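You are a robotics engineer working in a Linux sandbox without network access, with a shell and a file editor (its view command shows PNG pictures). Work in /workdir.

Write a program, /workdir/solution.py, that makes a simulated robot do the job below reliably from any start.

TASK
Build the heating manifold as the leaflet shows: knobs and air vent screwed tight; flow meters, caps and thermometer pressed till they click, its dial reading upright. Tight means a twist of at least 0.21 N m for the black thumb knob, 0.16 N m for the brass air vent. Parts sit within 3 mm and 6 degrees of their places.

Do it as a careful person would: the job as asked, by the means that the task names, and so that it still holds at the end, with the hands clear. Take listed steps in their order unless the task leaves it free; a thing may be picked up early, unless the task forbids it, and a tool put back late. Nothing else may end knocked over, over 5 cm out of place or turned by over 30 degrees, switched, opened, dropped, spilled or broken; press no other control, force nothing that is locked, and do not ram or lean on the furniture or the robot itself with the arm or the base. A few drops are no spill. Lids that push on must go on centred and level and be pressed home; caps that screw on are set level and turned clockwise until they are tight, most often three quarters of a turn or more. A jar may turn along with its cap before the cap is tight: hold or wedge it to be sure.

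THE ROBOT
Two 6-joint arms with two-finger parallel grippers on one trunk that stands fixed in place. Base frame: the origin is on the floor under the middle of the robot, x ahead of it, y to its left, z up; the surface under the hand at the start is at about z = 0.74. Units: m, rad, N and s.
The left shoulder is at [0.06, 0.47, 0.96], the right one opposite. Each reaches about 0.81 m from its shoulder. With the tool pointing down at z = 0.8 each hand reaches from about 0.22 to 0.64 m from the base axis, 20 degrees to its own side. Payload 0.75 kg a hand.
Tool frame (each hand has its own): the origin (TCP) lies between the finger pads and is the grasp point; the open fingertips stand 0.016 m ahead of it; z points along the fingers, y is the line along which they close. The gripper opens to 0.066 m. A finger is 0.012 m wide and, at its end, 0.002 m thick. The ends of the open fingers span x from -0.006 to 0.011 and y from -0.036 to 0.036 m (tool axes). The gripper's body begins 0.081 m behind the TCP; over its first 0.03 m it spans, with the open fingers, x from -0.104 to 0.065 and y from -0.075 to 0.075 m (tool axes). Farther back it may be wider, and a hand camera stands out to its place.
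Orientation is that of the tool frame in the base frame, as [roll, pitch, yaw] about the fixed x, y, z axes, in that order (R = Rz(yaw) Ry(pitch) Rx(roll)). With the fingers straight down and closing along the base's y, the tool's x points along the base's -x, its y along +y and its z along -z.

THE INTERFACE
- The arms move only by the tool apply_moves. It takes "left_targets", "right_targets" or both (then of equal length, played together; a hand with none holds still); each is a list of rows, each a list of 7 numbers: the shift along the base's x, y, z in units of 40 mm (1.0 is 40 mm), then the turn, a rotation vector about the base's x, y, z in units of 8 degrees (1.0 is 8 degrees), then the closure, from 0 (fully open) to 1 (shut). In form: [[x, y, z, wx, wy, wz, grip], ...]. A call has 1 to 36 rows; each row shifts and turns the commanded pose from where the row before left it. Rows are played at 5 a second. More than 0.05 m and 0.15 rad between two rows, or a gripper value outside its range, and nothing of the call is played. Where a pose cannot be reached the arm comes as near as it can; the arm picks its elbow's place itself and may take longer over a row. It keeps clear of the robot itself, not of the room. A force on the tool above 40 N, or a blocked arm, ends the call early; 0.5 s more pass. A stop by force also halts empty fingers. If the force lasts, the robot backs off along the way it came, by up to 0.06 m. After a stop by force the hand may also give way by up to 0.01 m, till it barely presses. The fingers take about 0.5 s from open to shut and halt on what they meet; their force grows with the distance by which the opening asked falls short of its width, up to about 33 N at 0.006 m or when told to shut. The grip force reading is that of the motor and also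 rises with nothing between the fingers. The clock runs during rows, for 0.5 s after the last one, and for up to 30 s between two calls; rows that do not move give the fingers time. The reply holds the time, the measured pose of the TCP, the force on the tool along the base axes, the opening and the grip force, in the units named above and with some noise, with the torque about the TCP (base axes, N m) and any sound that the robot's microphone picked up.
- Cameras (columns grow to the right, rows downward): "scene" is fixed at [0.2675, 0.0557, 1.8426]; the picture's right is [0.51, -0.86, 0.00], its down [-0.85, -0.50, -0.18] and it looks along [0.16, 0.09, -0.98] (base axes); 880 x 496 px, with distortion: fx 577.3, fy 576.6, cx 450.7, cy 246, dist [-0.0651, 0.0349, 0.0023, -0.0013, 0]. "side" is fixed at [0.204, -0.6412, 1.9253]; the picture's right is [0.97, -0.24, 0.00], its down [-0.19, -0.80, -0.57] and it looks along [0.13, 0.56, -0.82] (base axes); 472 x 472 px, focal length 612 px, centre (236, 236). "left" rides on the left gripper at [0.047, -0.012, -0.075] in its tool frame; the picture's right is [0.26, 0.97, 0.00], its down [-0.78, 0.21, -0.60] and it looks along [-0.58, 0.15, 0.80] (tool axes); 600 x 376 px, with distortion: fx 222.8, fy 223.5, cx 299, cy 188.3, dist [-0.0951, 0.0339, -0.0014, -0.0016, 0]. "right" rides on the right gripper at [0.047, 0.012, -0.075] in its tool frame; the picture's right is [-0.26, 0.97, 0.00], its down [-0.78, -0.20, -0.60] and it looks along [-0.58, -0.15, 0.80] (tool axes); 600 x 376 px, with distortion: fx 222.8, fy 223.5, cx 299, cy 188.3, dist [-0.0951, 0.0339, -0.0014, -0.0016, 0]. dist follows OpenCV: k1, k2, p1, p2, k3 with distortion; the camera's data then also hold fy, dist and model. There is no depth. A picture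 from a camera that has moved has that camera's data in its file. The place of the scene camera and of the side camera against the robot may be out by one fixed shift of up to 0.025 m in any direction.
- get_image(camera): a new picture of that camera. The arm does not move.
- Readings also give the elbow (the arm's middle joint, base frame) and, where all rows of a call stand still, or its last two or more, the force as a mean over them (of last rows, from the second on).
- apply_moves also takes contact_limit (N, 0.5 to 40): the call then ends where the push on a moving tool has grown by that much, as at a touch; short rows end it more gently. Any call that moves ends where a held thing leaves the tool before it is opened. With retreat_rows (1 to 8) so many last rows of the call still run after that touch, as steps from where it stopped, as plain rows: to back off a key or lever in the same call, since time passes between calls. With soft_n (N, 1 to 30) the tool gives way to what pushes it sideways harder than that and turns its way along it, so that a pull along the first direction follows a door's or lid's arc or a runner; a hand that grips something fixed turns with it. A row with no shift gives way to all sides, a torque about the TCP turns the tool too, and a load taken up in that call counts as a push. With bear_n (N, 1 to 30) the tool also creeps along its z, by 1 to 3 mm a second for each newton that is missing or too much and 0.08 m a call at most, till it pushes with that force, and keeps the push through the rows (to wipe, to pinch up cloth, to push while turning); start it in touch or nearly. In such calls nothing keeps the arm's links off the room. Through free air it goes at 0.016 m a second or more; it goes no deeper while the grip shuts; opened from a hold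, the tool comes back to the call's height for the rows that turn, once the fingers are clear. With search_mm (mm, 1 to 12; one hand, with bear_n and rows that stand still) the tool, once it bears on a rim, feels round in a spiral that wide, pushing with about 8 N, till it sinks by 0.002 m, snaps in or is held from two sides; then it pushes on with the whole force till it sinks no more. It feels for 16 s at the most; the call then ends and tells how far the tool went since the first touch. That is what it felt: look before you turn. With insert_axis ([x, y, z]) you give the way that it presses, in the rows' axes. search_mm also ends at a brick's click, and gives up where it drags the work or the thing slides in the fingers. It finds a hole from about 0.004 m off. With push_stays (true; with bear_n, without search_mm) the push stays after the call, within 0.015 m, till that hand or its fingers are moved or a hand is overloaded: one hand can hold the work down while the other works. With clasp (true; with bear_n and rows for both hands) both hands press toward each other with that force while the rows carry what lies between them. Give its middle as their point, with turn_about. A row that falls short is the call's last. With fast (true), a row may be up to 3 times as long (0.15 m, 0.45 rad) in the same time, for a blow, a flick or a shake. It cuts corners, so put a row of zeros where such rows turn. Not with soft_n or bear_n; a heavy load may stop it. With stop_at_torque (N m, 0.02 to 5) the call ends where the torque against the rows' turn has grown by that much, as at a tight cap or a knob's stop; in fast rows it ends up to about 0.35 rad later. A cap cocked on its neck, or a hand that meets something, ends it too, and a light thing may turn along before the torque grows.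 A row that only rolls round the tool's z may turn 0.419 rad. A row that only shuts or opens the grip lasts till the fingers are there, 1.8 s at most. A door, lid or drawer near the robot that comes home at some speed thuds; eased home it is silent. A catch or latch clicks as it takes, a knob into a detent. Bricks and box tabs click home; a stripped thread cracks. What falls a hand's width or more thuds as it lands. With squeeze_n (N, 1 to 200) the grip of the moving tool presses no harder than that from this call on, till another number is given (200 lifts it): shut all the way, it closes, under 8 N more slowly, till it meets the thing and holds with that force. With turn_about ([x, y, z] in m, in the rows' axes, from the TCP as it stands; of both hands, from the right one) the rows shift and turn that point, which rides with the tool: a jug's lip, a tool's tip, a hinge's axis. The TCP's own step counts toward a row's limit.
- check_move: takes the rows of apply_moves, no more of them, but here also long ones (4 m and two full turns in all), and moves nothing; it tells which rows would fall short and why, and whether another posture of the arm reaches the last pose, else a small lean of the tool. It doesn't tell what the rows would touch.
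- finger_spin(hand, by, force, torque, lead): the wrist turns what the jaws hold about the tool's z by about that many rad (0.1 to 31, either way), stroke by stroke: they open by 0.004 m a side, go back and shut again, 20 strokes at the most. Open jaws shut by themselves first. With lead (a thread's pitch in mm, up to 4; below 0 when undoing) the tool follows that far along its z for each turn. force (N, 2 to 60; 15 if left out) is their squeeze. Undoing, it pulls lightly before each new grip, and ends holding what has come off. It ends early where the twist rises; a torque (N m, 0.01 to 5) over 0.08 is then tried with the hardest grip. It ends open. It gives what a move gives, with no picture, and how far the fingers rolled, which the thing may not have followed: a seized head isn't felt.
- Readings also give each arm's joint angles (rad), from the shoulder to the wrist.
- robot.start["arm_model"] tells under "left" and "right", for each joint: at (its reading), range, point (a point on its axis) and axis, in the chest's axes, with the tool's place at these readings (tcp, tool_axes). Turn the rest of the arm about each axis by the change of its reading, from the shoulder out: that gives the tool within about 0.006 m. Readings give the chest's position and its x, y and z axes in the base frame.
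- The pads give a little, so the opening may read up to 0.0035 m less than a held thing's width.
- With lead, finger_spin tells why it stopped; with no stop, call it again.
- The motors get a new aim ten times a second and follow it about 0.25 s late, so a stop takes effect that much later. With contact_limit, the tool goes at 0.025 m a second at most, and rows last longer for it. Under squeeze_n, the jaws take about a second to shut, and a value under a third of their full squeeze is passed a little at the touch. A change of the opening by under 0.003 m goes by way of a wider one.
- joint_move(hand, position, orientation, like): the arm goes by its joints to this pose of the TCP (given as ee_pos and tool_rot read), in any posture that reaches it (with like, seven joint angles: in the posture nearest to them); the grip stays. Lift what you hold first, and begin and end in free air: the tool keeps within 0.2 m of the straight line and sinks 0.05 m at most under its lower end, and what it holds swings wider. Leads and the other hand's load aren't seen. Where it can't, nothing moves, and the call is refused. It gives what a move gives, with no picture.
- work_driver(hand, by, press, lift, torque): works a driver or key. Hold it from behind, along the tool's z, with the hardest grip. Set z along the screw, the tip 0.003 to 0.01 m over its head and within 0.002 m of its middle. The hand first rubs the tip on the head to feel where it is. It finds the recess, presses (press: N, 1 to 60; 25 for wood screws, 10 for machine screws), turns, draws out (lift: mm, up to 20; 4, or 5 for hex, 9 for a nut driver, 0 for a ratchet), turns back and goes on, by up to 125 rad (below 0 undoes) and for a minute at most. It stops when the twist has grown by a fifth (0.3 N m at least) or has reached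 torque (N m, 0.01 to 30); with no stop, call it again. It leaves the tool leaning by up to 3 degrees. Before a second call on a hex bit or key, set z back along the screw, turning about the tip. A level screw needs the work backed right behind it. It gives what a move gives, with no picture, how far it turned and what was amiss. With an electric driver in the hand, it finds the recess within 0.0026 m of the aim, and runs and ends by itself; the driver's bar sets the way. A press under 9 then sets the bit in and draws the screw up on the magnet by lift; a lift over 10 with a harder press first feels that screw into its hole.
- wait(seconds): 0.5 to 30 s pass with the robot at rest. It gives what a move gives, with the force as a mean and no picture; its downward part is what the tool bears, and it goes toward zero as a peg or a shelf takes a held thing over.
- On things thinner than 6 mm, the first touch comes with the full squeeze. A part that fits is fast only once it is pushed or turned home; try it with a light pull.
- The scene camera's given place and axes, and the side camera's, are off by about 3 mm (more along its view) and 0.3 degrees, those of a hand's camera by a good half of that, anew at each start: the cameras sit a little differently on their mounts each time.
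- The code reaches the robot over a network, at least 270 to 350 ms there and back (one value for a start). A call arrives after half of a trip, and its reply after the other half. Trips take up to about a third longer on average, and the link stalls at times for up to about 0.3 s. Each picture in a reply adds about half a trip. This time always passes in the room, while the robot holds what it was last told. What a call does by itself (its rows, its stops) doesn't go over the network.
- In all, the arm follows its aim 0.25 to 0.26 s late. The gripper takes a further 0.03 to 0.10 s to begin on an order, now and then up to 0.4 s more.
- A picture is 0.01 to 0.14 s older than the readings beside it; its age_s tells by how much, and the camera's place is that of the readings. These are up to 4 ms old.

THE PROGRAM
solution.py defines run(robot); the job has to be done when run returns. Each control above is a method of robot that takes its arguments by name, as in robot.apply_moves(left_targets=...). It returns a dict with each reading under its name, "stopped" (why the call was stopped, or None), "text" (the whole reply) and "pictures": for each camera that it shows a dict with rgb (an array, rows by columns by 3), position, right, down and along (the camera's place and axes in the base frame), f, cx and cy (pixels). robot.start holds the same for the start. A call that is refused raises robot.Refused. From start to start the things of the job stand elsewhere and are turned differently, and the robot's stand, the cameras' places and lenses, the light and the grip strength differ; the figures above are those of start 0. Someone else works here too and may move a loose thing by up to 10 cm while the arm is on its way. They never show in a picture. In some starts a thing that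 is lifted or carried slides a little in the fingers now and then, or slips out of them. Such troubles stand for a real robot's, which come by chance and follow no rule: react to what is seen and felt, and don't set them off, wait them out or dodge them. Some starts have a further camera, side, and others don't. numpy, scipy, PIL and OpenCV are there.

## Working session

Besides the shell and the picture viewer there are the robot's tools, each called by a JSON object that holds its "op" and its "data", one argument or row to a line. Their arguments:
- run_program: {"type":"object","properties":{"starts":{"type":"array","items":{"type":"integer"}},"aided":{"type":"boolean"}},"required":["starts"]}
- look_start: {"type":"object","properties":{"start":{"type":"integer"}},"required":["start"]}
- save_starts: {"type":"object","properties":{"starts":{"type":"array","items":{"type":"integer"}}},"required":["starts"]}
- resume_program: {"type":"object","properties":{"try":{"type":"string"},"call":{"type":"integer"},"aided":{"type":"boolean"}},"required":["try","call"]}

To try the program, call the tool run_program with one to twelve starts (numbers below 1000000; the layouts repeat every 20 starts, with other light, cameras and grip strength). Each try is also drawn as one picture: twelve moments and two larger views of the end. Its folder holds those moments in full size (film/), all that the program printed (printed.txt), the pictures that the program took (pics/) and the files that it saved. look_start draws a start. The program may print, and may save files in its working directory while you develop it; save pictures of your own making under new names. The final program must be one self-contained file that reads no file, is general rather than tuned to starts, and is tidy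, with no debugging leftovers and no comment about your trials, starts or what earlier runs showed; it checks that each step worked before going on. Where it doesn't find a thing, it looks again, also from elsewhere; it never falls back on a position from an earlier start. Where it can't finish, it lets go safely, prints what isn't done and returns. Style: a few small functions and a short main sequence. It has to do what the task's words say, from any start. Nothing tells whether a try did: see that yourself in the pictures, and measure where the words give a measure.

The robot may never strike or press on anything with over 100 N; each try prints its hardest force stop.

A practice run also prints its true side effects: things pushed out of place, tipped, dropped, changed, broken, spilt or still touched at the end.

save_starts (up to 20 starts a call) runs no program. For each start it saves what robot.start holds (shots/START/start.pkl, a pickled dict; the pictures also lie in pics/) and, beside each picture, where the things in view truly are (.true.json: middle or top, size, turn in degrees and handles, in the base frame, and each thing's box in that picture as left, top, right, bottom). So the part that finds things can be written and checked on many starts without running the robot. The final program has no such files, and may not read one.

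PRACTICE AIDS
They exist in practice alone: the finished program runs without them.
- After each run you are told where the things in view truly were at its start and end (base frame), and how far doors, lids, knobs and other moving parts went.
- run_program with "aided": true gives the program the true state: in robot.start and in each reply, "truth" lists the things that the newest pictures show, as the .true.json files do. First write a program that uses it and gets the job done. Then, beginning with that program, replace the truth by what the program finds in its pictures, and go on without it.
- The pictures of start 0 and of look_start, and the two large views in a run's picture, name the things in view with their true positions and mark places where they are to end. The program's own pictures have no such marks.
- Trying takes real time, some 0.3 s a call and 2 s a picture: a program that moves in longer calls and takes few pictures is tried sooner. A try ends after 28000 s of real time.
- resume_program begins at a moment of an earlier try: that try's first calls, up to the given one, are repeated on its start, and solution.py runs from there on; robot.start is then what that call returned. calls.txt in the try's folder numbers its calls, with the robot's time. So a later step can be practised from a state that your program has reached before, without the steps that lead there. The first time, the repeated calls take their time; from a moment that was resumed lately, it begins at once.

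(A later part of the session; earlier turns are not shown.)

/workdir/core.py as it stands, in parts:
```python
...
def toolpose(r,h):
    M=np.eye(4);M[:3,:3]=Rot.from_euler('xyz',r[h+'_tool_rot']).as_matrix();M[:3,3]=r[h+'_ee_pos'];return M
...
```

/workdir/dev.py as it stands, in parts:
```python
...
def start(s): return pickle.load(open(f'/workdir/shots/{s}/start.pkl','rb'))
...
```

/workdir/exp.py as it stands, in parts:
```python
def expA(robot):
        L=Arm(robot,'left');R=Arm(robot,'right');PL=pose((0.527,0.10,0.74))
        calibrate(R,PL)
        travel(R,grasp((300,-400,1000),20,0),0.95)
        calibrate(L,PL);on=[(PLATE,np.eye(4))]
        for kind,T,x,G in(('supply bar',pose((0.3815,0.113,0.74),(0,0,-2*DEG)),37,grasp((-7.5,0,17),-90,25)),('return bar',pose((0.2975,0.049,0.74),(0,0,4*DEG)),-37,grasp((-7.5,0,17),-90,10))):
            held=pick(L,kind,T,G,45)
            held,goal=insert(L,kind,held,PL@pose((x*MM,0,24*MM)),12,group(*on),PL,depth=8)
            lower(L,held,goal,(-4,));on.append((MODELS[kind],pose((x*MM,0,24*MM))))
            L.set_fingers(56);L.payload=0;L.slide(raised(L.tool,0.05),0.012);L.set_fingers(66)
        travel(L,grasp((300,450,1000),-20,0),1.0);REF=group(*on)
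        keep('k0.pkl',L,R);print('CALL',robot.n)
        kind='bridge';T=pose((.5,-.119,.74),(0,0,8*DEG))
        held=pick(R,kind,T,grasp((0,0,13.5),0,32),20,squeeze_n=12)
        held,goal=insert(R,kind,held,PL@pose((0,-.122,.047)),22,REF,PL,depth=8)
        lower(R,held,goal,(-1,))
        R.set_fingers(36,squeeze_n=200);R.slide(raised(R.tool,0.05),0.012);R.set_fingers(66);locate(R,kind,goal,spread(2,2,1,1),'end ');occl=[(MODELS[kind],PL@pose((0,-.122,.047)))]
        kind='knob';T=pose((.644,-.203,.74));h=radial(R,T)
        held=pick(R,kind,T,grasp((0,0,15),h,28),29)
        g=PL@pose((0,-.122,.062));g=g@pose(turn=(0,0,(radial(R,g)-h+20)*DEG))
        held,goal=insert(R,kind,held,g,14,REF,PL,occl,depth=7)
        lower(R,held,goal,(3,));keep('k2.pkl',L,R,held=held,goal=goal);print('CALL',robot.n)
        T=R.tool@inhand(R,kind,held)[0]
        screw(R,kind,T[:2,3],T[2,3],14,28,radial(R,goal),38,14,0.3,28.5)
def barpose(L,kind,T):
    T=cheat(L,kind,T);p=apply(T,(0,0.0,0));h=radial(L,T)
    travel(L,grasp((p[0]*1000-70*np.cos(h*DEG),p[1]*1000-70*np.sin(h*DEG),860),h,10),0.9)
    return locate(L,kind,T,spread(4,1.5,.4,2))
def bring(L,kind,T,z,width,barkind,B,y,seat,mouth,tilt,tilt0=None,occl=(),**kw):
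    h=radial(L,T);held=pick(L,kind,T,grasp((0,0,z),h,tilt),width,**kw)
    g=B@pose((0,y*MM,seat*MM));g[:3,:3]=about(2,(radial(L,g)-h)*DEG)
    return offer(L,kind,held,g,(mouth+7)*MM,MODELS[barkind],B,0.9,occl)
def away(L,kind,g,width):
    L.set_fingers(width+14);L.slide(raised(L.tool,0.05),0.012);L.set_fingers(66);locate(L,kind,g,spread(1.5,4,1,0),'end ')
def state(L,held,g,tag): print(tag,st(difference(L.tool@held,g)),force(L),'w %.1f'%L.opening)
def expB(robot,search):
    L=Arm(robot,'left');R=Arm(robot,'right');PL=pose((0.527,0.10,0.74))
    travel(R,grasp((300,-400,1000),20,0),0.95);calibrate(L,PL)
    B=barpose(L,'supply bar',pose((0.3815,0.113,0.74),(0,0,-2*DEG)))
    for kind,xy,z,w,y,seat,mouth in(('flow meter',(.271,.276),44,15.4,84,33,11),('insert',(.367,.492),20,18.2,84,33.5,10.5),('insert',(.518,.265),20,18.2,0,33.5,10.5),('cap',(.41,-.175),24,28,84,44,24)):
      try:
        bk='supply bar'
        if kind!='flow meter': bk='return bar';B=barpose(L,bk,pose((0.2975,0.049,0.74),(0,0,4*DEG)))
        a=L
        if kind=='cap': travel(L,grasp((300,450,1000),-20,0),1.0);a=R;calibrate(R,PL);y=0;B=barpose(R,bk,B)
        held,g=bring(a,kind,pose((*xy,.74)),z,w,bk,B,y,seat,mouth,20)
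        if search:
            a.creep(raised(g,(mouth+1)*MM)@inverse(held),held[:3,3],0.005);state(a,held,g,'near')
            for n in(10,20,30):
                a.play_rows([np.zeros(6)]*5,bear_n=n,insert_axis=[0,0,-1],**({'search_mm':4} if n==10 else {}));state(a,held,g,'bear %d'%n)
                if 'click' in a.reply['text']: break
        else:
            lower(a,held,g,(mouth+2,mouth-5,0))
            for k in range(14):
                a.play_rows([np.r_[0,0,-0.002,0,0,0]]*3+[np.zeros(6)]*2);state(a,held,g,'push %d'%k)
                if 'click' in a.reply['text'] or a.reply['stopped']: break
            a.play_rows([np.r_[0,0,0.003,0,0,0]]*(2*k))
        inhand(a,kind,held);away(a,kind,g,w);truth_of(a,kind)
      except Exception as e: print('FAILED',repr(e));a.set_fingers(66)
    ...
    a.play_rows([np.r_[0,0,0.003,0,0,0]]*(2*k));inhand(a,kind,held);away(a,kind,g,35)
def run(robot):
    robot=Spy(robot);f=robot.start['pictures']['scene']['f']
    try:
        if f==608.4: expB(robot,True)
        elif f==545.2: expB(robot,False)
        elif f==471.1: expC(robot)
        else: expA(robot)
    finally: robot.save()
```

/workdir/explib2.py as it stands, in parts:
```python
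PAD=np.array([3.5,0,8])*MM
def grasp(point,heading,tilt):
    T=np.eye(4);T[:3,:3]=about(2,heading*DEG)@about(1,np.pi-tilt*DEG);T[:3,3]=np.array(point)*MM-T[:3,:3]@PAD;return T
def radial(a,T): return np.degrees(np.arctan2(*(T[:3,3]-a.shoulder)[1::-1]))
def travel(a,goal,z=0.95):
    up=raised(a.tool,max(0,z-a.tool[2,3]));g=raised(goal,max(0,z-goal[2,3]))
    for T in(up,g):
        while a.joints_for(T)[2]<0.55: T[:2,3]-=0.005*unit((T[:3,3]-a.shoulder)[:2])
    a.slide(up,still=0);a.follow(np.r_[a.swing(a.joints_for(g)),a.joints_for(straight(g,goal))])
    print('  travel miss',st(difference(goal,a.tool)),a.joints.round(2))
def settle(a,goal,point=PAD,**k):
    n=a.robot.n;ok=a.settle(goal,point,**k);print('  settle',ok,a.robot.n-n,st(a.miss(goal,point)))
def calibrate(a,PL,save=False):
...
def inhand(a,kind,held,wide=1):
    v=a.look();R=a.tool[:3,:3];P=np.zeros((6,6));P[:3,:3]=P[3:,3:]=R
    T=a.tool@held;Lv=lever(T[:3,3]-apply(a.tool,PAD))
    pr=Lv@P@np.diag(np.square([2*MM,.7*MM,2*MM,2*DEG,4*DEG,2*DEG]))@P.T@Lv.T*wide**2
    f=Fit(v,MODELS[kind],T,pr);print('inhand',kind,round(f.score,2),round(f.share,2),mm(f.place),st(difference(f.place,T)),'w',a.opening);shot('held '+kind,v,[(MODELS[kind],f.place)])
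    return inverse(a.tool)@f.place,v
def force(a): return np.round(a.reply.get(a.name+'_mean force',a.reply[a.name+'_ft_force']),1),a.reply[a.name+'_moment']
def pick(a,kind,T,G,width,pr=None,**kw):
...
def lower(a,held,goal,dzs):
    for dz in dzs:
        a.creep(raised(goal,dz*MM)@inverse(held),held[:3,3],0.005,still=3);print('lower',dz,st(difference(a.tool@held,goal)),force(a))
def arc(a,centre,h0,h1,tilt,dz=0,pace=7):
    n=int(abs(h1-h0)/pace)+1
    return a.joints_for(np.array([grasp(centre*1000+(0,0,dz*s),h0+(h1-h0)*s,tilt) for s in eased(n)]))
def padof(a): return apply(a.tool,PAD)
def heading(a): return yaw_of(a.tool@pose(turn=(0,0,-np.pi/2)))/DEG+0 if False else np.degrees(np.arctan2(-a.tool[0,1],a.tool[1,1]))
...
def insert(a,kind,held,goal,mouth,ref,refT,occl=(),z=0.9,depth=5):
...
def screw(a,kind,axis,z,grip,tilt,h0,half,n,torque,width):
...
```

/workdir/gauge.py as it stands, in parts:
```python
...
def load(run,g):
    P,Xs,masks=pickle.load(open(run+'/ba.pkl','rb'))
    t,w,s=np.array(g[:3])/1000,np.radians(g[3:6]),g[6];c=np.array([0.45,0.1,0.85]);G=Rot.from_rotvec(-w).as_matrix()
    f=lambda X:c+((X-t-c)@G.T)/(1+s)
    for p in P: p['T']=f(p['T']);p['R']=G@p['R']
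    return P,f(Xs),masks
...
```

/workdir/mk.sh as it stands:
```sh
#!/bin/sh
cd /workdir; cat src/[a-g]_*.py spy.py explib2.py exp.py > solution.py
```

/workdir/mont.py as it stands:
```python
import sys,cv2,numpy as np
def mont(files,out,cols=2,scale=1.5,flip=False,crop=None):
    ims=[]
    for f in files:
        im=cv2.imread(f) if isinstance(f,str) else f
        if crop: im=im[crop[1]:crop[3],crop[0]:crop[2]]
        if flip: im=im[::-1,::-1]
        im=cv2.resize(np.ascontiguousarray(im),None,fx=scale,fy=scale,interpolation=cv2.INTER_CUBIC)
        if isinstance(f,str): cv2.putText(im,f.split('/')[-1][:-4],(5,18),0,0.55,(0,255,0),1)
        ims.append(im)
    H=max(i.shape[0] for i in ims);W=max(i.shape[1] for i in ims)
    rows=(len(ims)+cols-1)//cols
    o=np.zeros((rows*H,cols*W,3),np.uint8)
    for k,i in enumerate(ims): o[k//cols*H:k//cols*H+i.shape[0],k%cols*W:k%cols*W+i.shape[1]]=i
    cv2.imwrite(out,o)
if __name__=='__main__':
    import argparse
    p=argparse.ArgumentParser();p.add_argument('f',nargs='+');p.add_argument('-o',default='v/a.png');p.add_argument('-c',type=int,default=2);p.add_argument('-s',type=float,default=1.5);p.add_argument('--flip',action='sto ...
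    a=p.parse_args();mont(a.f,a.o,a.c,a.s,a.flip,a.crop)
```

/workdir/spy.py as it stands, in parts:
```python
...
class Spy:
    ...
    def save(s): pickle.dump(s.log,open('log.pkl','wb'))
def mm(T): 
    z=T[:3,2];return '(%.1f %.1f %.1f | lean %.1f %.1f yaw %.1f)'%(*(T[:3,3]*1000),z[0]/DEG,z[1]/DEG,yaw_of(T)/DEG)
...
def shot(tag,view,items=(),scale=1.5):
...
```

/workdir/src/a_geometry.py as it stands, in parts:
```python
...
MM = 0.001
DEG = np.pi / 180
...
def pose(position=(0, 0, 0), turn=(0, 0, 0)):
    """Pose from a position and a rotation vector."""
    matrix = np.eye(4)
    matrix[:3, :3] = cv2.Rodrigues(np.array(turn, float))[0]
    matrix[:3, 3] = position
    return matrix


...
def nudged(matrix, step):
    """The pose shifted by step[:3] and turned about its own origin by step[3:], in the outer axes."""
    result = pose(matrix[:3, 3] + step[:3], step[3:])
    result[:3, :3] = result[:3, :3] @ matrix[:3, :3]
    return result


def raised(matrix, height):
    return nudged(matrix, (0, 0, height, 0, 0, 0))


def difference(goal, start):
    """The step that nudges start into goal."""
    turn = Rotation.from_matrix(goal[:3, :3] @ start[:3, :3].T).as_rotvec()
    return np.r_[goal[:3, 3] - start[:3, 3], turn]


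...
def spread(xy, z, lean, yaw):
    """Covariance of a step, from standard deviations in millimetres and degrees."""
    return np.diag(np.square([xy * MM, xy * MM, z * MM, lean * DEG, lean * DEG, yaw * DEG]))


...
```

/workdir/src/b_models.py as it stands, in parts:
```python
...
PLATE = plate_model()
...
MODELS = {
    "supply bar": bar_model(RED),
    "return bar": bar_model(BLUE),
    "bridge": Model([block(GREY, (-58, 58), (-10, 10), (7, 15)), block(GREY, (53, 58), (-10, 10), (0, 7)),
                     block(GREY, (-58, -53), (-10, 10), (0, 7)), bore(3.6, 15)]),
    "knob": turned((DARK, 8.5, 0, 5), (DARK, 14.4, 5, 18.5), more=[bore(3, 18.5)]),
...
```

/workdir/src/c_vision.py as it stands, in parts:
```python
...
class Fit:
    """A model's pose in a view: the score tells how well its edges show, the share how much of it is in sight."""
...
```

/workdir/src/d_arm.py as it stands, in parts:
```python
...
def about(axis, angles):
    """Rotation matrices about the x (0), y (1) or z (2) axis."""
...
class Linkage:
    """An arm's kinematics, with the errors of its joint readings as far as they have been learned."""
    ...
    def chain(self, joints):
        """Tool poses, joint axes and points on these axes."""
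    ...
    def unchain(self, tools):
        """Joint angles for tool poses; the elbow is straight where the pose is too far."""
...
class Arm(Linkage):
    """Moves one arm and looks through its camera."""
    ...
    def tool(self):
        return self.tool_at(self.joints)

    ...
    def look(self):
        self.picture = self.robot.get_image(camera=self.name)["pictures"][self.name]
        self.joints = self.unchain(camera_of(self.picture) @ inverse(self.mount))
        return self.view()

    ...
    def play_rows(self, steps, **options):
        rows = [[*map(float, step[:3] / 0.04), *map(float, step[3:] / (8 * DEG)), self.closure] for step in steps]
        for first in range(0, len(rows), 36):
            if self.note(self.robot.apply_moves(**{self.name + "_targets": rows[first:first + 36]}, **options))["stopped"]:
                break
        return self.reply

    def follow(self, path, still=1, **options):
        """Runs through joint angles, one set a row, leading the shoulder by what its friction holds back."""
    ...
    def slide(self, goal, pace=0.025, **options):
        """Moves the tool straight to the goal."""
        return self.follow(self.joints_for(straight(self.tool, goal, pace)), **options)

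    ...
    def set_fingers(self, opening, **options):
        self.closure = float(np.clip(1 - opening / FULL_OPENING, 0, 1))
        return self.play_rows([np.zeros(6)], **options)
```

```bash
cd /workdir && cut -c1-420 runs/018_start60/printed.txt | grep -v -e '^cal' -e travel -e truth -e '^  down' -e '^  creep' -e '^ref' | head -45; grep -n -e heard -e stopped runs/018_start0/printed.txt runs/018_start80/printed.txt | cut -c1-200
```

```text
fit supply bar 0.69 0.93 (382.4 112.0 740.6 | lean -0.9 0.2 yaw -1.8) [0.9 -0.7 0.6 | -0.2 -0.9 0.2]
fit vent 0.18 1.0 (524.6 454.6 739.4 | lean -0.1 -0.1 yaw -0.0) [-2.4 -15.4 -0.6 | 0.1 -0.1 -0.0]
fit vent 0.38 1.0 (518.2 449.5 740.5 | lean -0.2 -0.1 yaw 0.0) [-6.4 -5.1 1.1 | 0.0 -0.1 0.0]
  settle False 8 [1.0 0.4 1.9 | -0.1 -0.2 0.4]
  shut 29.2 31.4 (array([ 0.1, -0.2,  4.1]), [-0.01, 0.32, 0.07])
  lift [0.2 -0.3 1.8 | -0.1 -0.2 -0.3] 29.2 (array([ 2. ,  0.1, -6.9]), [0.0, -0.23, -0.02])
inhand vent 0.64 0.99 (516.2 450.1 802.0 | lean -0.5 -0.6 yaw -0.2) [-1.7 0.2 3.1 | 0.5 -0.4 -0.6] w 29.2
inhand vent 0.58 0.96 (378.5 31.0 807.2 | lean 0.6 0.3 yaw -54.3) [-0.4 0.4 0.8 | 0.1 -0.0 -0.3] w 29.2
inhand vent 0.56 0.97 (378.2 29.0 797.0 | lean 0.6 0.7 yaw -54.7) [-0.2 0.2 0.1 | 0.2 0.0 -0.5] w 29.2
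  settle True 1 [-0.1 0.6 -0.7 | 1.0 -0.4 0.5]
lower 14 [-0.0 -0.2 14.0 | -0.8 0.4 0.5] (array([-0.3,  0.2,  3.6]), [0.1, 0.15, 0.01])
lower 7 [0.5 -0.2 8.4 | -1.0 0.3 0.1] (array([ 0.8, -1.4,  6.6]), [0.44, 0.02, 0.03])
lower 2 [0.9 -0.6 8.2 | -1.2 0.1 0.1] (array([ 1.5, -1.8, 15. ]), [0.44, 0.18, 0.04])
inhand vent 0.55 0.97 (379.5 29.2 779.8 | lean 0.6 0.0 yaw -53.7) [-0.1 0.5 -0.4 | 1.0 0.3 0.2] w 29.2
      [48 t=88] finger_spin None | fingers rolled: 1.606 | strokes: 2
spin [4.6 0.4 -0.0 | -1.8 -0.9 -91.9] (array([-1.2,  0.9,  4.2]), [0.05, 0.06, 0.04]) w 45.5
fit vent 0.54 1.0 (383.2 28.8 779.0 | lean -0.2 0.3 yaw -54.0) [4.1 0.1 6.8 | -0.4 -0.3 0.0]
      [50 t=115] finger_spin None | fingers rolled: 1.606 | strokes: 2
spin [7.8 -2.8 3.3 | -1.8 -1.0 -124.0] (array([ 0.7, -1.3,  1.9]), [0.2, 0.07, -0.05]) w 65.8
fit vent 0.54 1.0 (383.3 28.0 777.9 | lean 0.2 -0.0 yaw -54.0) [4.2 -0.7 5.7 | -0.1 0.0 0.0]
      [52 t=144] finger_spin the arm has no room for the strokes | fingers rolled: 0.576 | strokes: 4 | stopped: the arm has no room for the strokes
spin [4.7 -5.8 0.1 | -0.7 -0.3 -177.8] (array([ 2.3, -2.5,  0.3]), [-0.14, 0.27, 0.05]) w 29.2
fit vent 0.52 0.97 (383.2 26.9 778.5 | lean 0.3 -1.5 yaw -53.9) [4.0 -1.8 6.4 | 1.3 0.2 -0.0]
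      [54 t=211] finger_spin None | fingers rolled: 0.052 | strokes: 3
spin [9.2 -3.4 -20.2 | -1.0 -0.4 -116.4] (array([-1.3,  1.9, -0.1]), [0.08, -0.01, -0.04]) w 65.4
fit vent 0.47 1.0 (382.7 27.3 779.0 | lean 2.0 0.3 yaw -54.0) [3.6 -1.4 6.8 | -0.4 1.9 0.0]
      [56 t=258] finger_spin None | fingers rolled: 1.606 | strokes: 5
spin [8.7 -3.1 -14.5 | -0.4 0.5 -119.2] (array([-6.5,  8.9,  0.6]), [-0.17, -0.2, -0.02]) w 66.1
fit vent 0.52 1.0 (381.6 27.9 779.2 | lean 1.8 -0.7 yaw -54.0) [2.4 -0.9 7.0 | 0.5 1.7 0.0]
      [58 t=320] finger_spin None | fingers rolled: 1.606 | strokes: 4
spin [12.4 -0.7 -16.1 | 0.1 0.4 -94.5] (array([-0.9,  1.1,  1.9]), [0.15, 0.07, -0.02]) w 66.0
fit vent 0.5 1.0 (382.5 23.7 777.7 | lean -0.5 -0.5 yaw -54.0) [3.4 -5.0 5.5 | 0.3 -0.7 0.0]
      [60 t=388] finger_spin None | fingers rolled: 1.606 | strokes: 4
spin [12.3 -6.6 -29.0 | -0.7 1.3 -120.5] (array([-5.2,  6.5,  2.1]), [-0.13, -0.06, -0.01]) w 66.0
fit vent 0.49 1.0 (380.7 29.3 777.6 | lean 0.9 -0.5 yaw -54.0) [1.6 0.6 5.4 | 0.4 0.7 -0.0]
      [62 t=462] finger_spin None | fingers rolled: 1.449 | strokes: 5
spin [15.2 -5.1 -34.3 | -1.1 2.1 -150.4] (array([ 2.5, -2. ,  6. ]), [-0.12, 0.16, -0.02]) w 65.9
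fit vent 0.2 1.0 (376.4 23.0 770.7 | lean -0.1 -1.4 yaw -53.9) [-2.7 -5.8 -1.5 | 1.3 -0.2 0.0]
fit vent 0.27 1.0 (379.5 20.6 770.2 | lean -0.4 -2.5 yaw -53.9) [0.4 -8.2 -2.0 | 2.4 -0.5 -0.0]
fit return bar 0.71 0.99 (298.0 47.8 741.1 | lean -0.6 -0.0 yaw 3.9) [0.6 -1.7 1.1 | 0.0 -0.6 -0.1]
fit thermometer 0.72 1.0 (637.3 279.0 740.4 | lean 0.2 0.1 yaw -0.0) [2.3 -4.0 0.4 | -0.1 0.2 0.0]
fit thermometer 0.69 1.0 (636.7 278.9 741.1 | lean 0.2 0.3 yaw 0.0) [-0.5 -0.1 0.7 | -0.2 0.0 0.0]
  settle True 2 [-0.5 -0.6 -0.1 | -0.5 0.0 -0.2]
  shut 34.5 31.4 (array([-1.5,  0.4,  2.2]), [0.01, 0.22, 0.05])
  lift [-0.0 1.6 1.1 | 0.3 -0.1 0.3] 34.5 (array([ 3.5, -1.5, -6.5]), [0.01, -0.23, -0.02])
runs/018_start0/printed.txt:46:      [74 t=125] apply_moves stopped in row 2 (left hand): the force on the tool passed its limit at 40 N (the readings are from after the stop); the commanded pose is n
runs/018_start80/printed.txt:28:      [44 t=76] apply_moves stopped in row 2 (left hand): the force on the tool passed its limit at 40 N (the readings are from after the stop); the commanded pose is n
runs/018_start80/printed.txt:29:      [46 t=79] apply_moves stopped in row 5 (left hand): the force on the tool passed its limit at 40 N (the readings are from after the stop); the commanded pose is n
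runs/018_start80/printed.txt:48:      [80 t=132] apply_moves stopped in row 2 (left hand): the force on the tool passed its limit at 40 N (the readings are from after the stop); the commanded pose is 
runs/018_start80/printed.txt:49:      [83 t=136] apply_moves stopped in row 2 (left hand): the force on the tool passed its limit at 40 N (the readings are from after the stop); the commanded pose is 
runs/018_start80/printed.txt:50:      [86 t=140] apply_moves stopped in row 2 (left hand): the force on the tool passed its limit at 40 N (the readings are from after the stop); the commanded pose is 
```

```bash
cd /workdir && grep -h heard runs/018_start*/printed.txt | sed 's/.*went since/ went/' | cut -c1-120; grep -h "^ref" runs/018_start40/printed.txt; grep -h "^ref" runs/018_start20/printed.txt; grep -h "insert'" runs/018_start40/printed.txt | cut -c1-200|head -4; grep -h "meter'" runs/018_start40/printed.txt | cut -c1-200; grep -h "^fit insert\|inhand insert" runs/018_start40/printed.txt; ls runs/018_start60/*.jpg | wc -l; python3 mont.py runs/018_start60/s00[7-9].jpg runs/018_start60/s01[0-9].jpg runs/018_start60/s02*.jpg -s 0.45 -c 4 -o v/a.png
```

```text
 went the first touch: [0.0005, 0.0014, -0.0123] | heard: snap | stopped in row 5 (right hand): it sank and bears again,
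      [48 t=72] apply_moves None | heard: snap
ref 0.68 0.84 chi 1 [-0.1 -0.3 -0.4 | -0.1 -0.1 -0.0]
ref 0.69 0.77 chi 3 [-0.2 -0.6 -0.6 | -0.2 -0.1 -0.1]
ref 0.67 0.6 chi 2 [-0.3 -0.5 -0.5 | -0.1 -0.1 -0.1]
ref 0.63 0.51 chi 0 [-0.6 -0.4 0.0 | -0.0 0.0 0.0]
ref 0.63 0.54 chi 1 [0.0 0.3 0.3 | 0.2 0.0 -0.1]
ref 0.6 0.5 chi 1 [-0.1 0.4 0.0 | 0.2 -0.1 -0.0]
ref 0.64 0.89 chi 2 [-0.5 0.4 0.1 | 0.0 -0.1 0.1]
ref 0.61 0.85 chi 2 [-0.4 0.5 -0.0 | -0.0 -0.1 0.0]
ref 0.59 0.67 chi 2 [-0.6 -0.1 -0.1 | -0.2 -0.1 -0.1]
ref 0.57 0.6 chi 1 [-0.4 -0.1 -0.2 | -0.2 -0.1 -0.0]
ref 0.64 0.51 chi 2 [-0.5 0.8 -0.4 | 0.2 0.0 -0.1]
ref 0.64 0.48 chi 1 [-0.6 0.8 -0.0 | 0.2 0.0 -0.0]
   truth {'name': 'brass valve insert', 'centre': [0.292, 0.131, 0.786], 'size': [0.019, 0.019, 0.029], 'yaw': -143.0, 'tilt': 0, 'foot_top_z': [0.771, 0.8]}
   truth {'name': 'brass valve insert', 'centre': [0.518, 0.265, 0.754], 'size': [0.019, 0.019, 0.029], 'yaw': -8.0, 'tilt': 0, 'foot_top_z': [0.74, 0.769]}
   truth {'name': 'brass valve insert', 'centre': [0.428, 0.056, 0.754], 'size': [0.019, 0.019, 0.029], 'yaw': -10.0, 'tilt': 0, 'foot_top_z': [0.74, 0.769]}
   truth {'name': 'brass valve insert', 'centre': [0.468, 0.516, 0.754], 'size': [0.019, 0.019, 0.029], 'yaw': -95.0, 'tilt': 0, 'foot_top_z': [0.74, 0.769]}
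   truth {'name': 'flow meter', 'centre': [0.255, 0.349, 0.769], 'size': [0.023, 0.02, 0.058], 'yaw': 24.0, 'tilt': 0, 'foot_top_z': [0.74, 0.798]}
   truth {'name': 'flow meter', 'centre': [0.387, 0.199, 0.8], 'size': [0.023, 0.02, 0.058], 'yaw': 16.0, 'tilt': 0, 'foot_top_z': [0.771, 0.829]}
   truth {'name': 'flow meter', 'centre': [0.351, 0.242, 0.75], 'size': [0.023, 0.02, 0.058], 'yaw': 11.0, 'tilt': 95, 'foot_top_z': [0.732, 0.767]}
fit insert 0.69 1.0 (367.7 491.1 740.6 | lean 0.1 -0.0 yaw 0.0) [0.7 -0.9 0.6 | 0.0 0.1 -0.0]
fit insert 0.67 1.0 (368.2 491.3 740.4 | lean 0.1 -0.1 yaw 0.0) [0.6 0.2 -0.2 | 0.0 0.1 0.0]
inhand insert 0.71 0.84 (367.9 489.0 797.8 | lean 2.1 0.5 yaw -0.4) [0.9 -0.2 -1.1 | -0.1 1.8 -0.1] w 17.4
inhand insert 0.72 0.94 (290.4 134.5 806.1 | lean 0.8 1.3 yaw -60.1) [-0.5 0.4 0.9 | -0.9 -0.1 0.0] w 17.5
inhand insert 0.66 0.96 (290.3 135.3 794.9 | lean -1.3 0.5 yaw -59.2) [0.7 -0.2 0.3 | -0.7 -1.9 0.2] w 17.5
inhand insert 0.56 0.96 (292.6 131.8 780.3 | lean 1.8 -5.7 yaw -59.6) [-1.6 3.2 0.2 | 5.9 2.6 -0.0] w 17.5
fit insert 0.62 1.0 (292.5 130.7 773.8 | lean -0.6 -0.5 yaw -59.6) [0.8 -1.0 -0.7 | 0.5 -0.6 0.0]
fit insert 0.72 1.0 (518.3 264.0 741.1 | lean 0.1 -0.0 yaw -0.0) [0.3 -1.0 1.1 | 0.0 0.1 -0.0]
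fit insert 0.69 1.0 (519.0 263.9 740.6 | lean 0.1 0.0 yaw -0.0) [0.7 -0.2 -0.6 | -0.0 0.0 -0.0]
28
```

View /workdir/v/a.png

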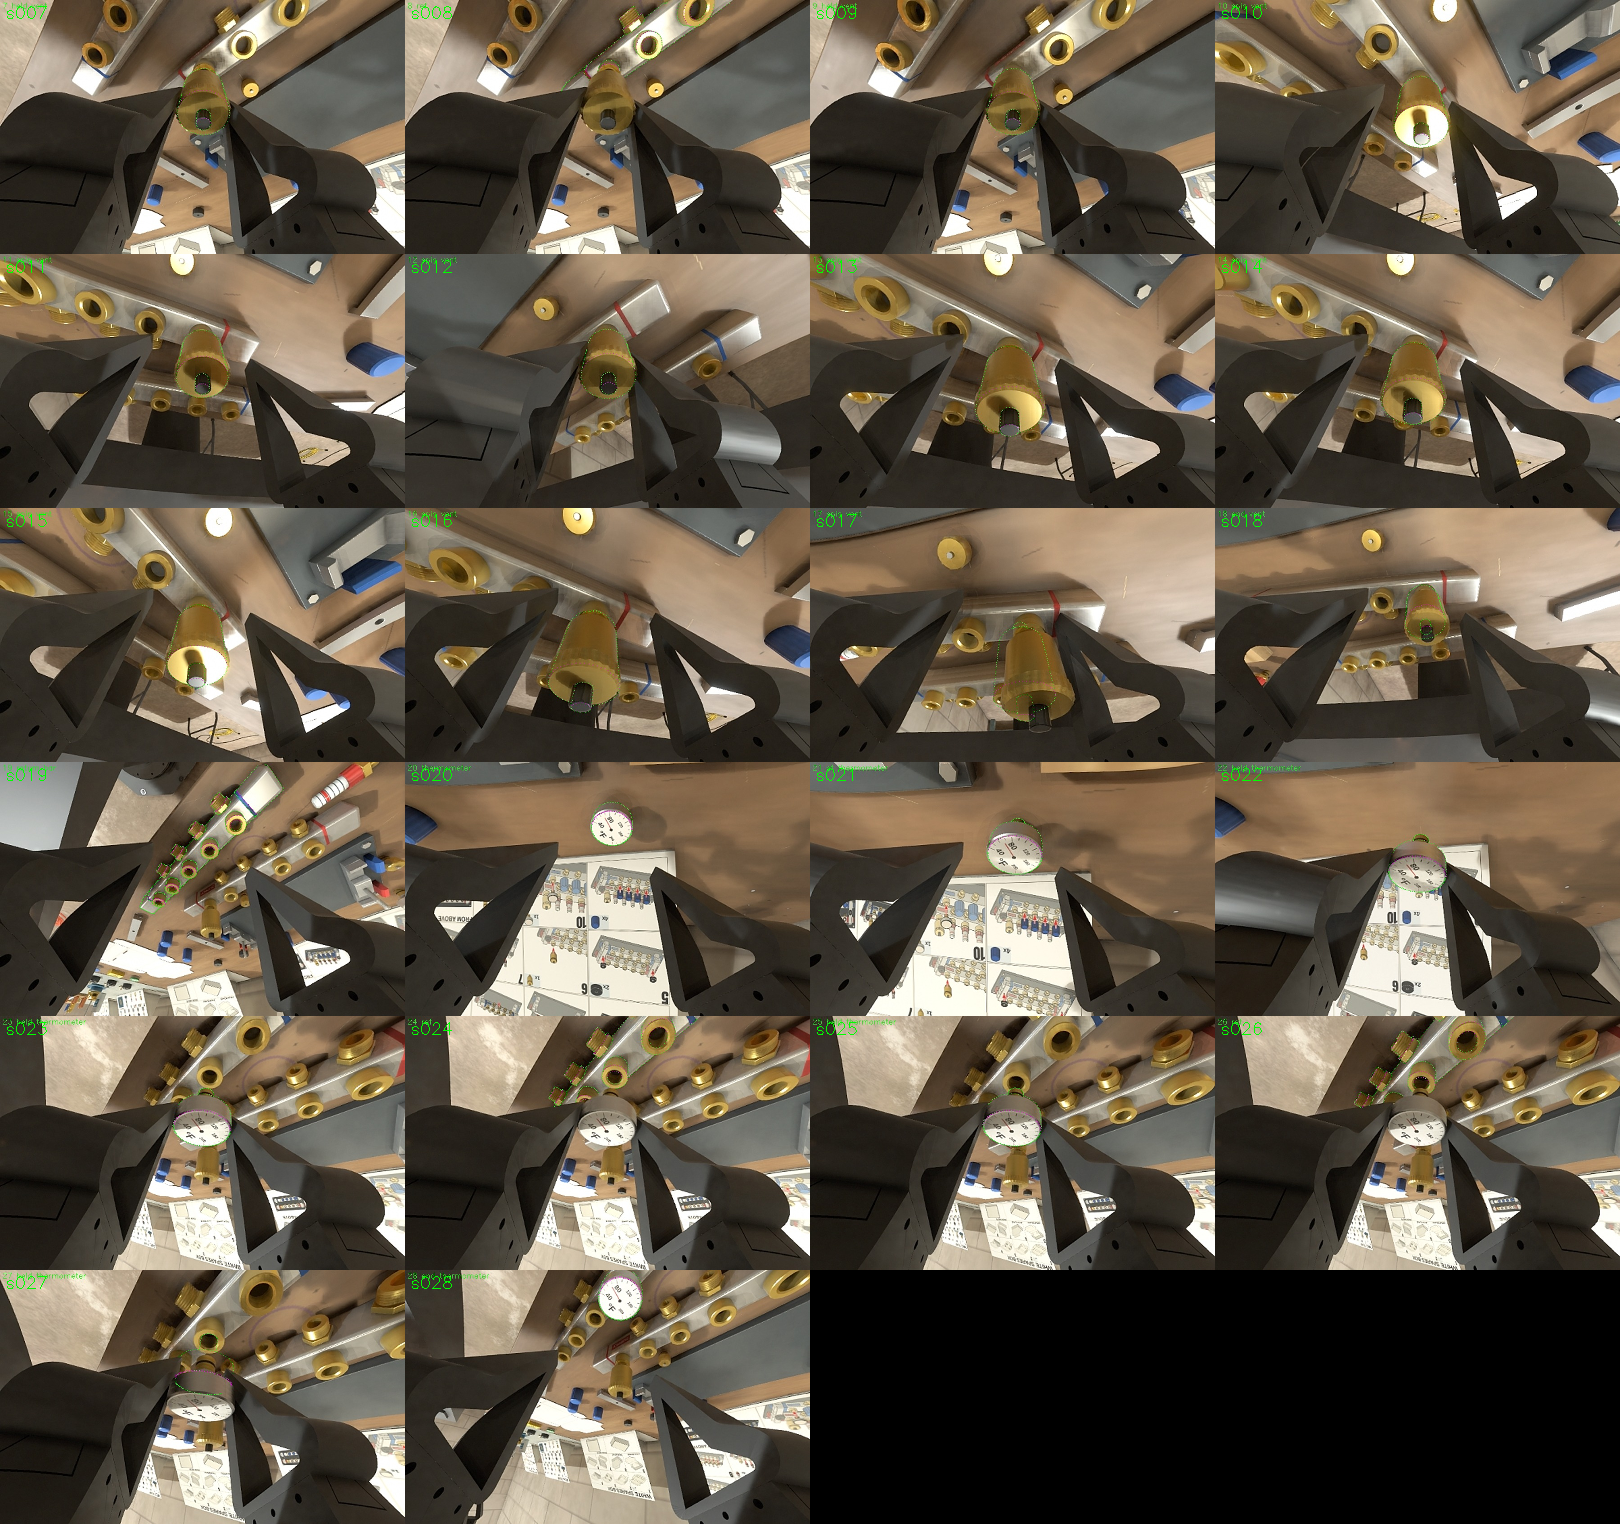

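```bash
cd /workdir && cat > /tmp/a.py <<'E'
exec(open('core.py').read())
np.set_printoptions(precision=3,suppress=True,linewidth=200)
for run,h in(('018_start40','left'),('018_start40','right'),('018_start20','left'),('018_start60','left'),('018_start0','right'),('018_start80','right')):
    log=pickle.load(open(f'runs/{run}/log.pkl','rb'));A=Linkage(log[0][2],h);cmd=toolpose(log[0][2],h);X=[];Y=[];prev=None
    for name,kw,r in log[1:]:
        if name=='get_image': continue
        rows=kw.get(h+'_targets')
        if name!='apply_moves' or r['stopped'] or 'out of reach' in r['text'] or 'bear_n' in kw: cmd=toolpose(r,h);prev=None;continue
        if rows is None: continue
        for w in rows: cmd=nudged(cmd,np.r_[np.array(w[:3])*.04,np.array(w[3:6])*8*DEG])
        if h+'_mean force' not in r and not np.allclose(rows[-1][:6],0): prev=None;continue
        T=toolpose(r,h);q=A.unchain(T);qc=A.unchain(cmd);_,ax,pt=A.chain(q)
        F=np.array(r.get(h+'_mean force',r[h+'_ft_force']));M=np.array(r[h+'_moment'])
        tau=np.cross(ax,T[:3,3]-pt)@F+ax@M;e=qc-q
        if prev is not None: X.append(tau-prev[0]);Y.append(e-prev[1])
        prev=tau,e
    X=np.array(X);Y=np.array(Y)
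    print(run,h,len(X))
    c=(X*Y).sum(0)/(X*X).sum(0);print('  compliance mrad/Nm',c*1000,' Kp',-1/c);print('  corr',[round(np.corrcoef(X[:,j],Y[:,j])[0,1],2) for j in range(6)],'tau sd',X.std(0), 'rev',-(X*Y).sum(0)/(Y*Y).sum(0))
for f in('018_start0','018_start80'):
    ds,more=pickle.load(open(f'runs/{f}/k2.pkl','rb'))
    for d in ds: print(np.degrees(d['errors'][:12]),np.degrees(np.sqrt(np.diag(d['doubt'])))[6:12])
E
python3 - < /tmp/a.py
```

```text
018_start40 left 52
  compliance mrad/Nm [  -0.783   -3.066   -1.574 -104.254   -2.799  101.575]  Kp [1276.56   326.109  635.399    9.592  357.324   -9.845]
  corr [np.float64(-0.12), np.float64(-0.87), np.float64(-0.45), np.float64(-0.17), np.float64(-0.34), np.float64(0.14)] tau sd [0.318 1.96  1.14  0.092 0.579 0.077] rev [ 16.56  244.614 127.29    0.292  40.173  -0.194]
018_start40 right 34
  compliance mrad/Nm [ -1.005  -4.851  -3.901  -0.539  -0.633 -32.888]  Kp [ 994.842  206.135  256.35  1853.978 1579.655   30.406]
  corr [np.float64(-0.16), np.float64(-0.92), np.float64(-0.65), np.float64(-0.02), np.float64(-0.07), np.float64(-0.37)] tau sd [0.295 1.554 1.062 0.096 0.579 0.079] rev [ 25.067 171.625 109.24    0.104   7.183   4.095]
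018_start20 left 40
  compliance mrad/Nm [ -1.196  -3.133  -3.756 -30.565  -3.539  58.913]  Kp [836.279 319.138 266.211  32.717 282.531 -16.974]
  corr [np.float64(-0.18), np.float64(-0.82), np.float64(-0.67), np.float64(-0.03), np.float64(-0.27), np.float64(0.06)] tau sd [0.307 2.233 1.385 0.08  0.549 0.078] rev [ 30.036 210.42  124.678   0.028  20.734  -0.053]
018_start60 left 47
  compliance mrad/Nm [ -2.598  -5.086  -1.427  10.23   -1.998 -24.636]  Kp [384.845 196.61  700.529 -97.754 500.624  40.59 ]
  corr [np.float64(-0.29), np.float64(-0.79), np.float64(-0.37), np.float64(0.18), np.float64(-0.34), np.float64(-0.19)] tau sd [0.222 1.707 1.184 0.104 0.755 0.054] rev [ 33.852 120.324  92.425  -3.11   59.478   1.27 ]
018_start0 right 170
  compliance mrad/Nm [  0.066  -4.844  -1.595   8.404   0.993 -55.671]  Kp [-15094.918    206.423    627.03    -118.996  -1007.21      17.963]
  corr [np.float64(0.02), np.float64(-0.52), np.float64(-0.38), np.float64(0.24), np.float64(0.2), np.float64(-0.44)] tau sd [1.166 1.886 2.337 0.249 1.997 0.106] rev [ -9.318  56.127  89.896  -6.651 -40.826   3.518]
018_start80 right 138
  compliance mrad/Nm [  0.202  -5.274  -1.678   8.058   0.855 -70.843]  Kp [-4942.329   189.594   595.838  -124.098 -1169.37     14.116]
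  corr [np.float64(0.08), np.float64(-0.54), np.float64(-0.4), np.float64(0.22), np.float64(0.18), np.float64(-0.54)] tau sd [1.175 1.894 2.541 0.248 2.248 0.115] rev [-35.048  54.919  95.518  -6.162 -37.599   4.183]
[-0.882  0.369 -0.62   1.347  0.054 -2.107  0.013 -0.085 -0.002  0.014  0.061  0.002] [0.079 0.172 0.244 0.247 0.122 0.248]
[ 0.737  0.315  0.061 -3.299 -0.613  0.405 -0.019  0.008  0.041  0.002  0.177 -0.007] [0.079 0.17  0.244 0.247 0.124 0.248]
[-0.707 -0.04  -0.389  1.616 -0.172 -2.525  0.055 -0.093 -0.053  0.023 -0.184 -0.   ] [0.078 0.171 0.244 0.247 0.121 0.248]
[ 0.896  0.288 -0.047 -3.429 -0.495  0.661 -0.004 -0.031  0.036  0.012  0.158 -0.003] [0.079 0.17  0.244 0.247 0.123 0.248]
```

```bash
cd /workdir && cp exp.py exp_018.py && python3 - <<'E'
s=open('exp.py').read()
i=s.index('def expB');j=s.index('def run')
new='''GIVE=np.array([4,4.5,4,4,4,4])*1e-3
def press(a,held,g,levels=(8,14,20,26)):
    q=a.joints.copy();T,ax,pt=a.chain(q);tau=-np.cross(ax,T[:3,3]-pt)[:,2];last=T
    for F in levels:
        nxt=a.chain(q+GIVE*tau*F)[0];d=difference(nxt,last);last=nxt
        a.play_rows([d/3]*3+[np.zeros(6)]*2);state(a,held,g,'press %d'%F)
        if 'snap' in a.reply['text'] or a.reply['stopped']: break
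    ok='snap' in a.reply['text']
    if not a.reply['stopped']: a.play_rows([difference(T,last)/3]*3)
    state(a,held,g,'eased');return ok
def screw2(a,kind,T,grip,tilt,half,n,torque,width,more=2):
    h0=radial(a,T);still=np.zeros(6)
    for k in range(n):
        h=heading(a);c=padof(a);a.set_fingers(0)
        a.follow(arc(a,c,h,h0-half,tilt,0,8),still=2,**({'stop_at_torque':torque} if torque else {}))
        stop=a.reply['stopped'];print(k,'t %.0f turned %.0f'%(a.reply['clock'],h-heading(a)),(padof(a)*1000).round(1),force(a),'w %.1f'%a.opening,end=' ')
        a.set_fingers(width+14);c2=padof(a)
        h=heading(a);base=T[:3,3]+(0,0,(grip+3)*MM)
        a.follow(arc(a,c2,h,h0+half,tilt,(base[2]-c2[2])*1000,8))
        v=a.look();f=Fit(v,MODELS[kind],T,spread(1.5,1,.3,0));print('fit %.2f'%f.score,mm(f.place));T=pose(f.place[:3,3])
        if k%6==0 or stop: shot('screw',v,[(MODELS[kind],T)])
        a.settle(grasp(T[:3,3]*1000+(0,0,grip),h0+half,tilt),PAD,across=1.5,upward=3.5,tries=3)
        if stop:
            more-=1
            if more<0: break
def expB(robot):
    L=Arm(robot,'left');R=Arm(robot,'right');PL=pose((0.527,0.10,0.74))
    travel(R,grasp((300,-400,1000),20,0),0.95);calibrate(L,PL)
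    B=barpose(L,'supply bar',pose((0.3815,0.113,0.74),(0,0,-2*DEG)))
    for kind,xy,z,w,y,seat,mouth,tilt in(('flow meter',(.271,.276),29,19,84,31,13,20),('flow meter',(.255,.349),44,15,0,31,13,20),('thermometer',(.635,.283),29,35,-84,31,13,22),('insert',(.367,.492),25,18.2,42,31,13,20),('cap',(.41,-.175),28,28,42,30.5,30,20)):
      try:
        bk='supply bar';a=L
        if kind!='flow meter': bk='return bar';B=barpose(L,bk,pose((0.2975,0.049,0.74),(0,0,4*DEG)))
        if kind=='cap': travel(L,grasp((300,450,1000),-20,0),1.0);a=R;calibrate(R,PL);B=barpose(R,bk,B)
        held,g=bring(a,kind,pose((*xy,.74)),z,w,bk,B,y,seat,mouth,tilt)
        lower(a,held,g,(mouth+2,mouth-5,3)+((0,) if kind!='insert' else ()))
        if kind!='insert': press(a,held,g)
        inhand(a,kind,held);away(a,kind,g,w)
        for t in a.reply.get('truth',[]):
            if kind in t['name'] and t['centre'][2]>.78: print('   truth',t['centre'],t['foot_top_z'],t['tilt'])
      except Exception as e: print('FAILED',repr(e));a.set_fingers(66)
def expC(robot,torque):
    L=Arm(robot,'left');R=Arm(robot,'right');PL=pose((0.527,0.10,0.74))
    travel(R,grasp((300,-400,1000),20,0),0.95);calibrate(L,PL)
    kind='supply bar';held=pick(L,kind,pose((0.3815,0.113,0.74),(0,0,-2*DEG)),grasp((-7.5,0,17),-90,25),45);B=PL@pose((37*MM,0,24*MM))
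    held,goal=insert(L,kind,held,B,12,PLATE,PL,depth=8);lower(L,held,goal,(-4,))
    L.set_fingers(56);L.payload=0;L.slide(raised(L.tool,0.05),0.012);L.set_fingers(66)
    kind='vent';T=pose((.517,.449,.74));h=radial(L,T);held=pick(L,kind,T,grasp((0,0,48),h,42),28.4)
    g=B@pose((0,-.084,.031));g[:3,:3]=about(2,(radial(L,g)-h)*DEG)
    held,g=insert(L,kind,held,g,13,MODELS['supply bar'],B,depth=5)
    T=L.tool@inhand(L,kind,held)[0]
    screw2(L,kind,pose(T[:3,3]),48,42,40,45,torque,29)
'''
s=s[:i]+new+'''def run(robot):
    robot=Spy(robot);f=robot.start['pictures']['scene']['f']
    try:
        if f==608.4: expB(robot)
        elif f==545.2: expC(robot,0.25)
        elif f==471.1: expC(robot,0)
        else: expA(robot,0.3 if f==577.3 else 0)
    finally: robot.save()
'''
s=s.replace('def expA(robot)','def expA(robot,torque)').replace("screw(R,kind,T[:2,3],T[2,3],14,28,radial(R,goal),38,14,0.3,28.5)","screw2(R,kind,pose(T[:3,3]),15,38,50,30,torque,28.5)").replace("grasp((0,0,15),h,28),29)","grasp((0,0,15),h,38),29)")
open('exp.py','w').write(s)
E
./mk.sh && python3 -c "import solution"
```

```text
(no output)
```

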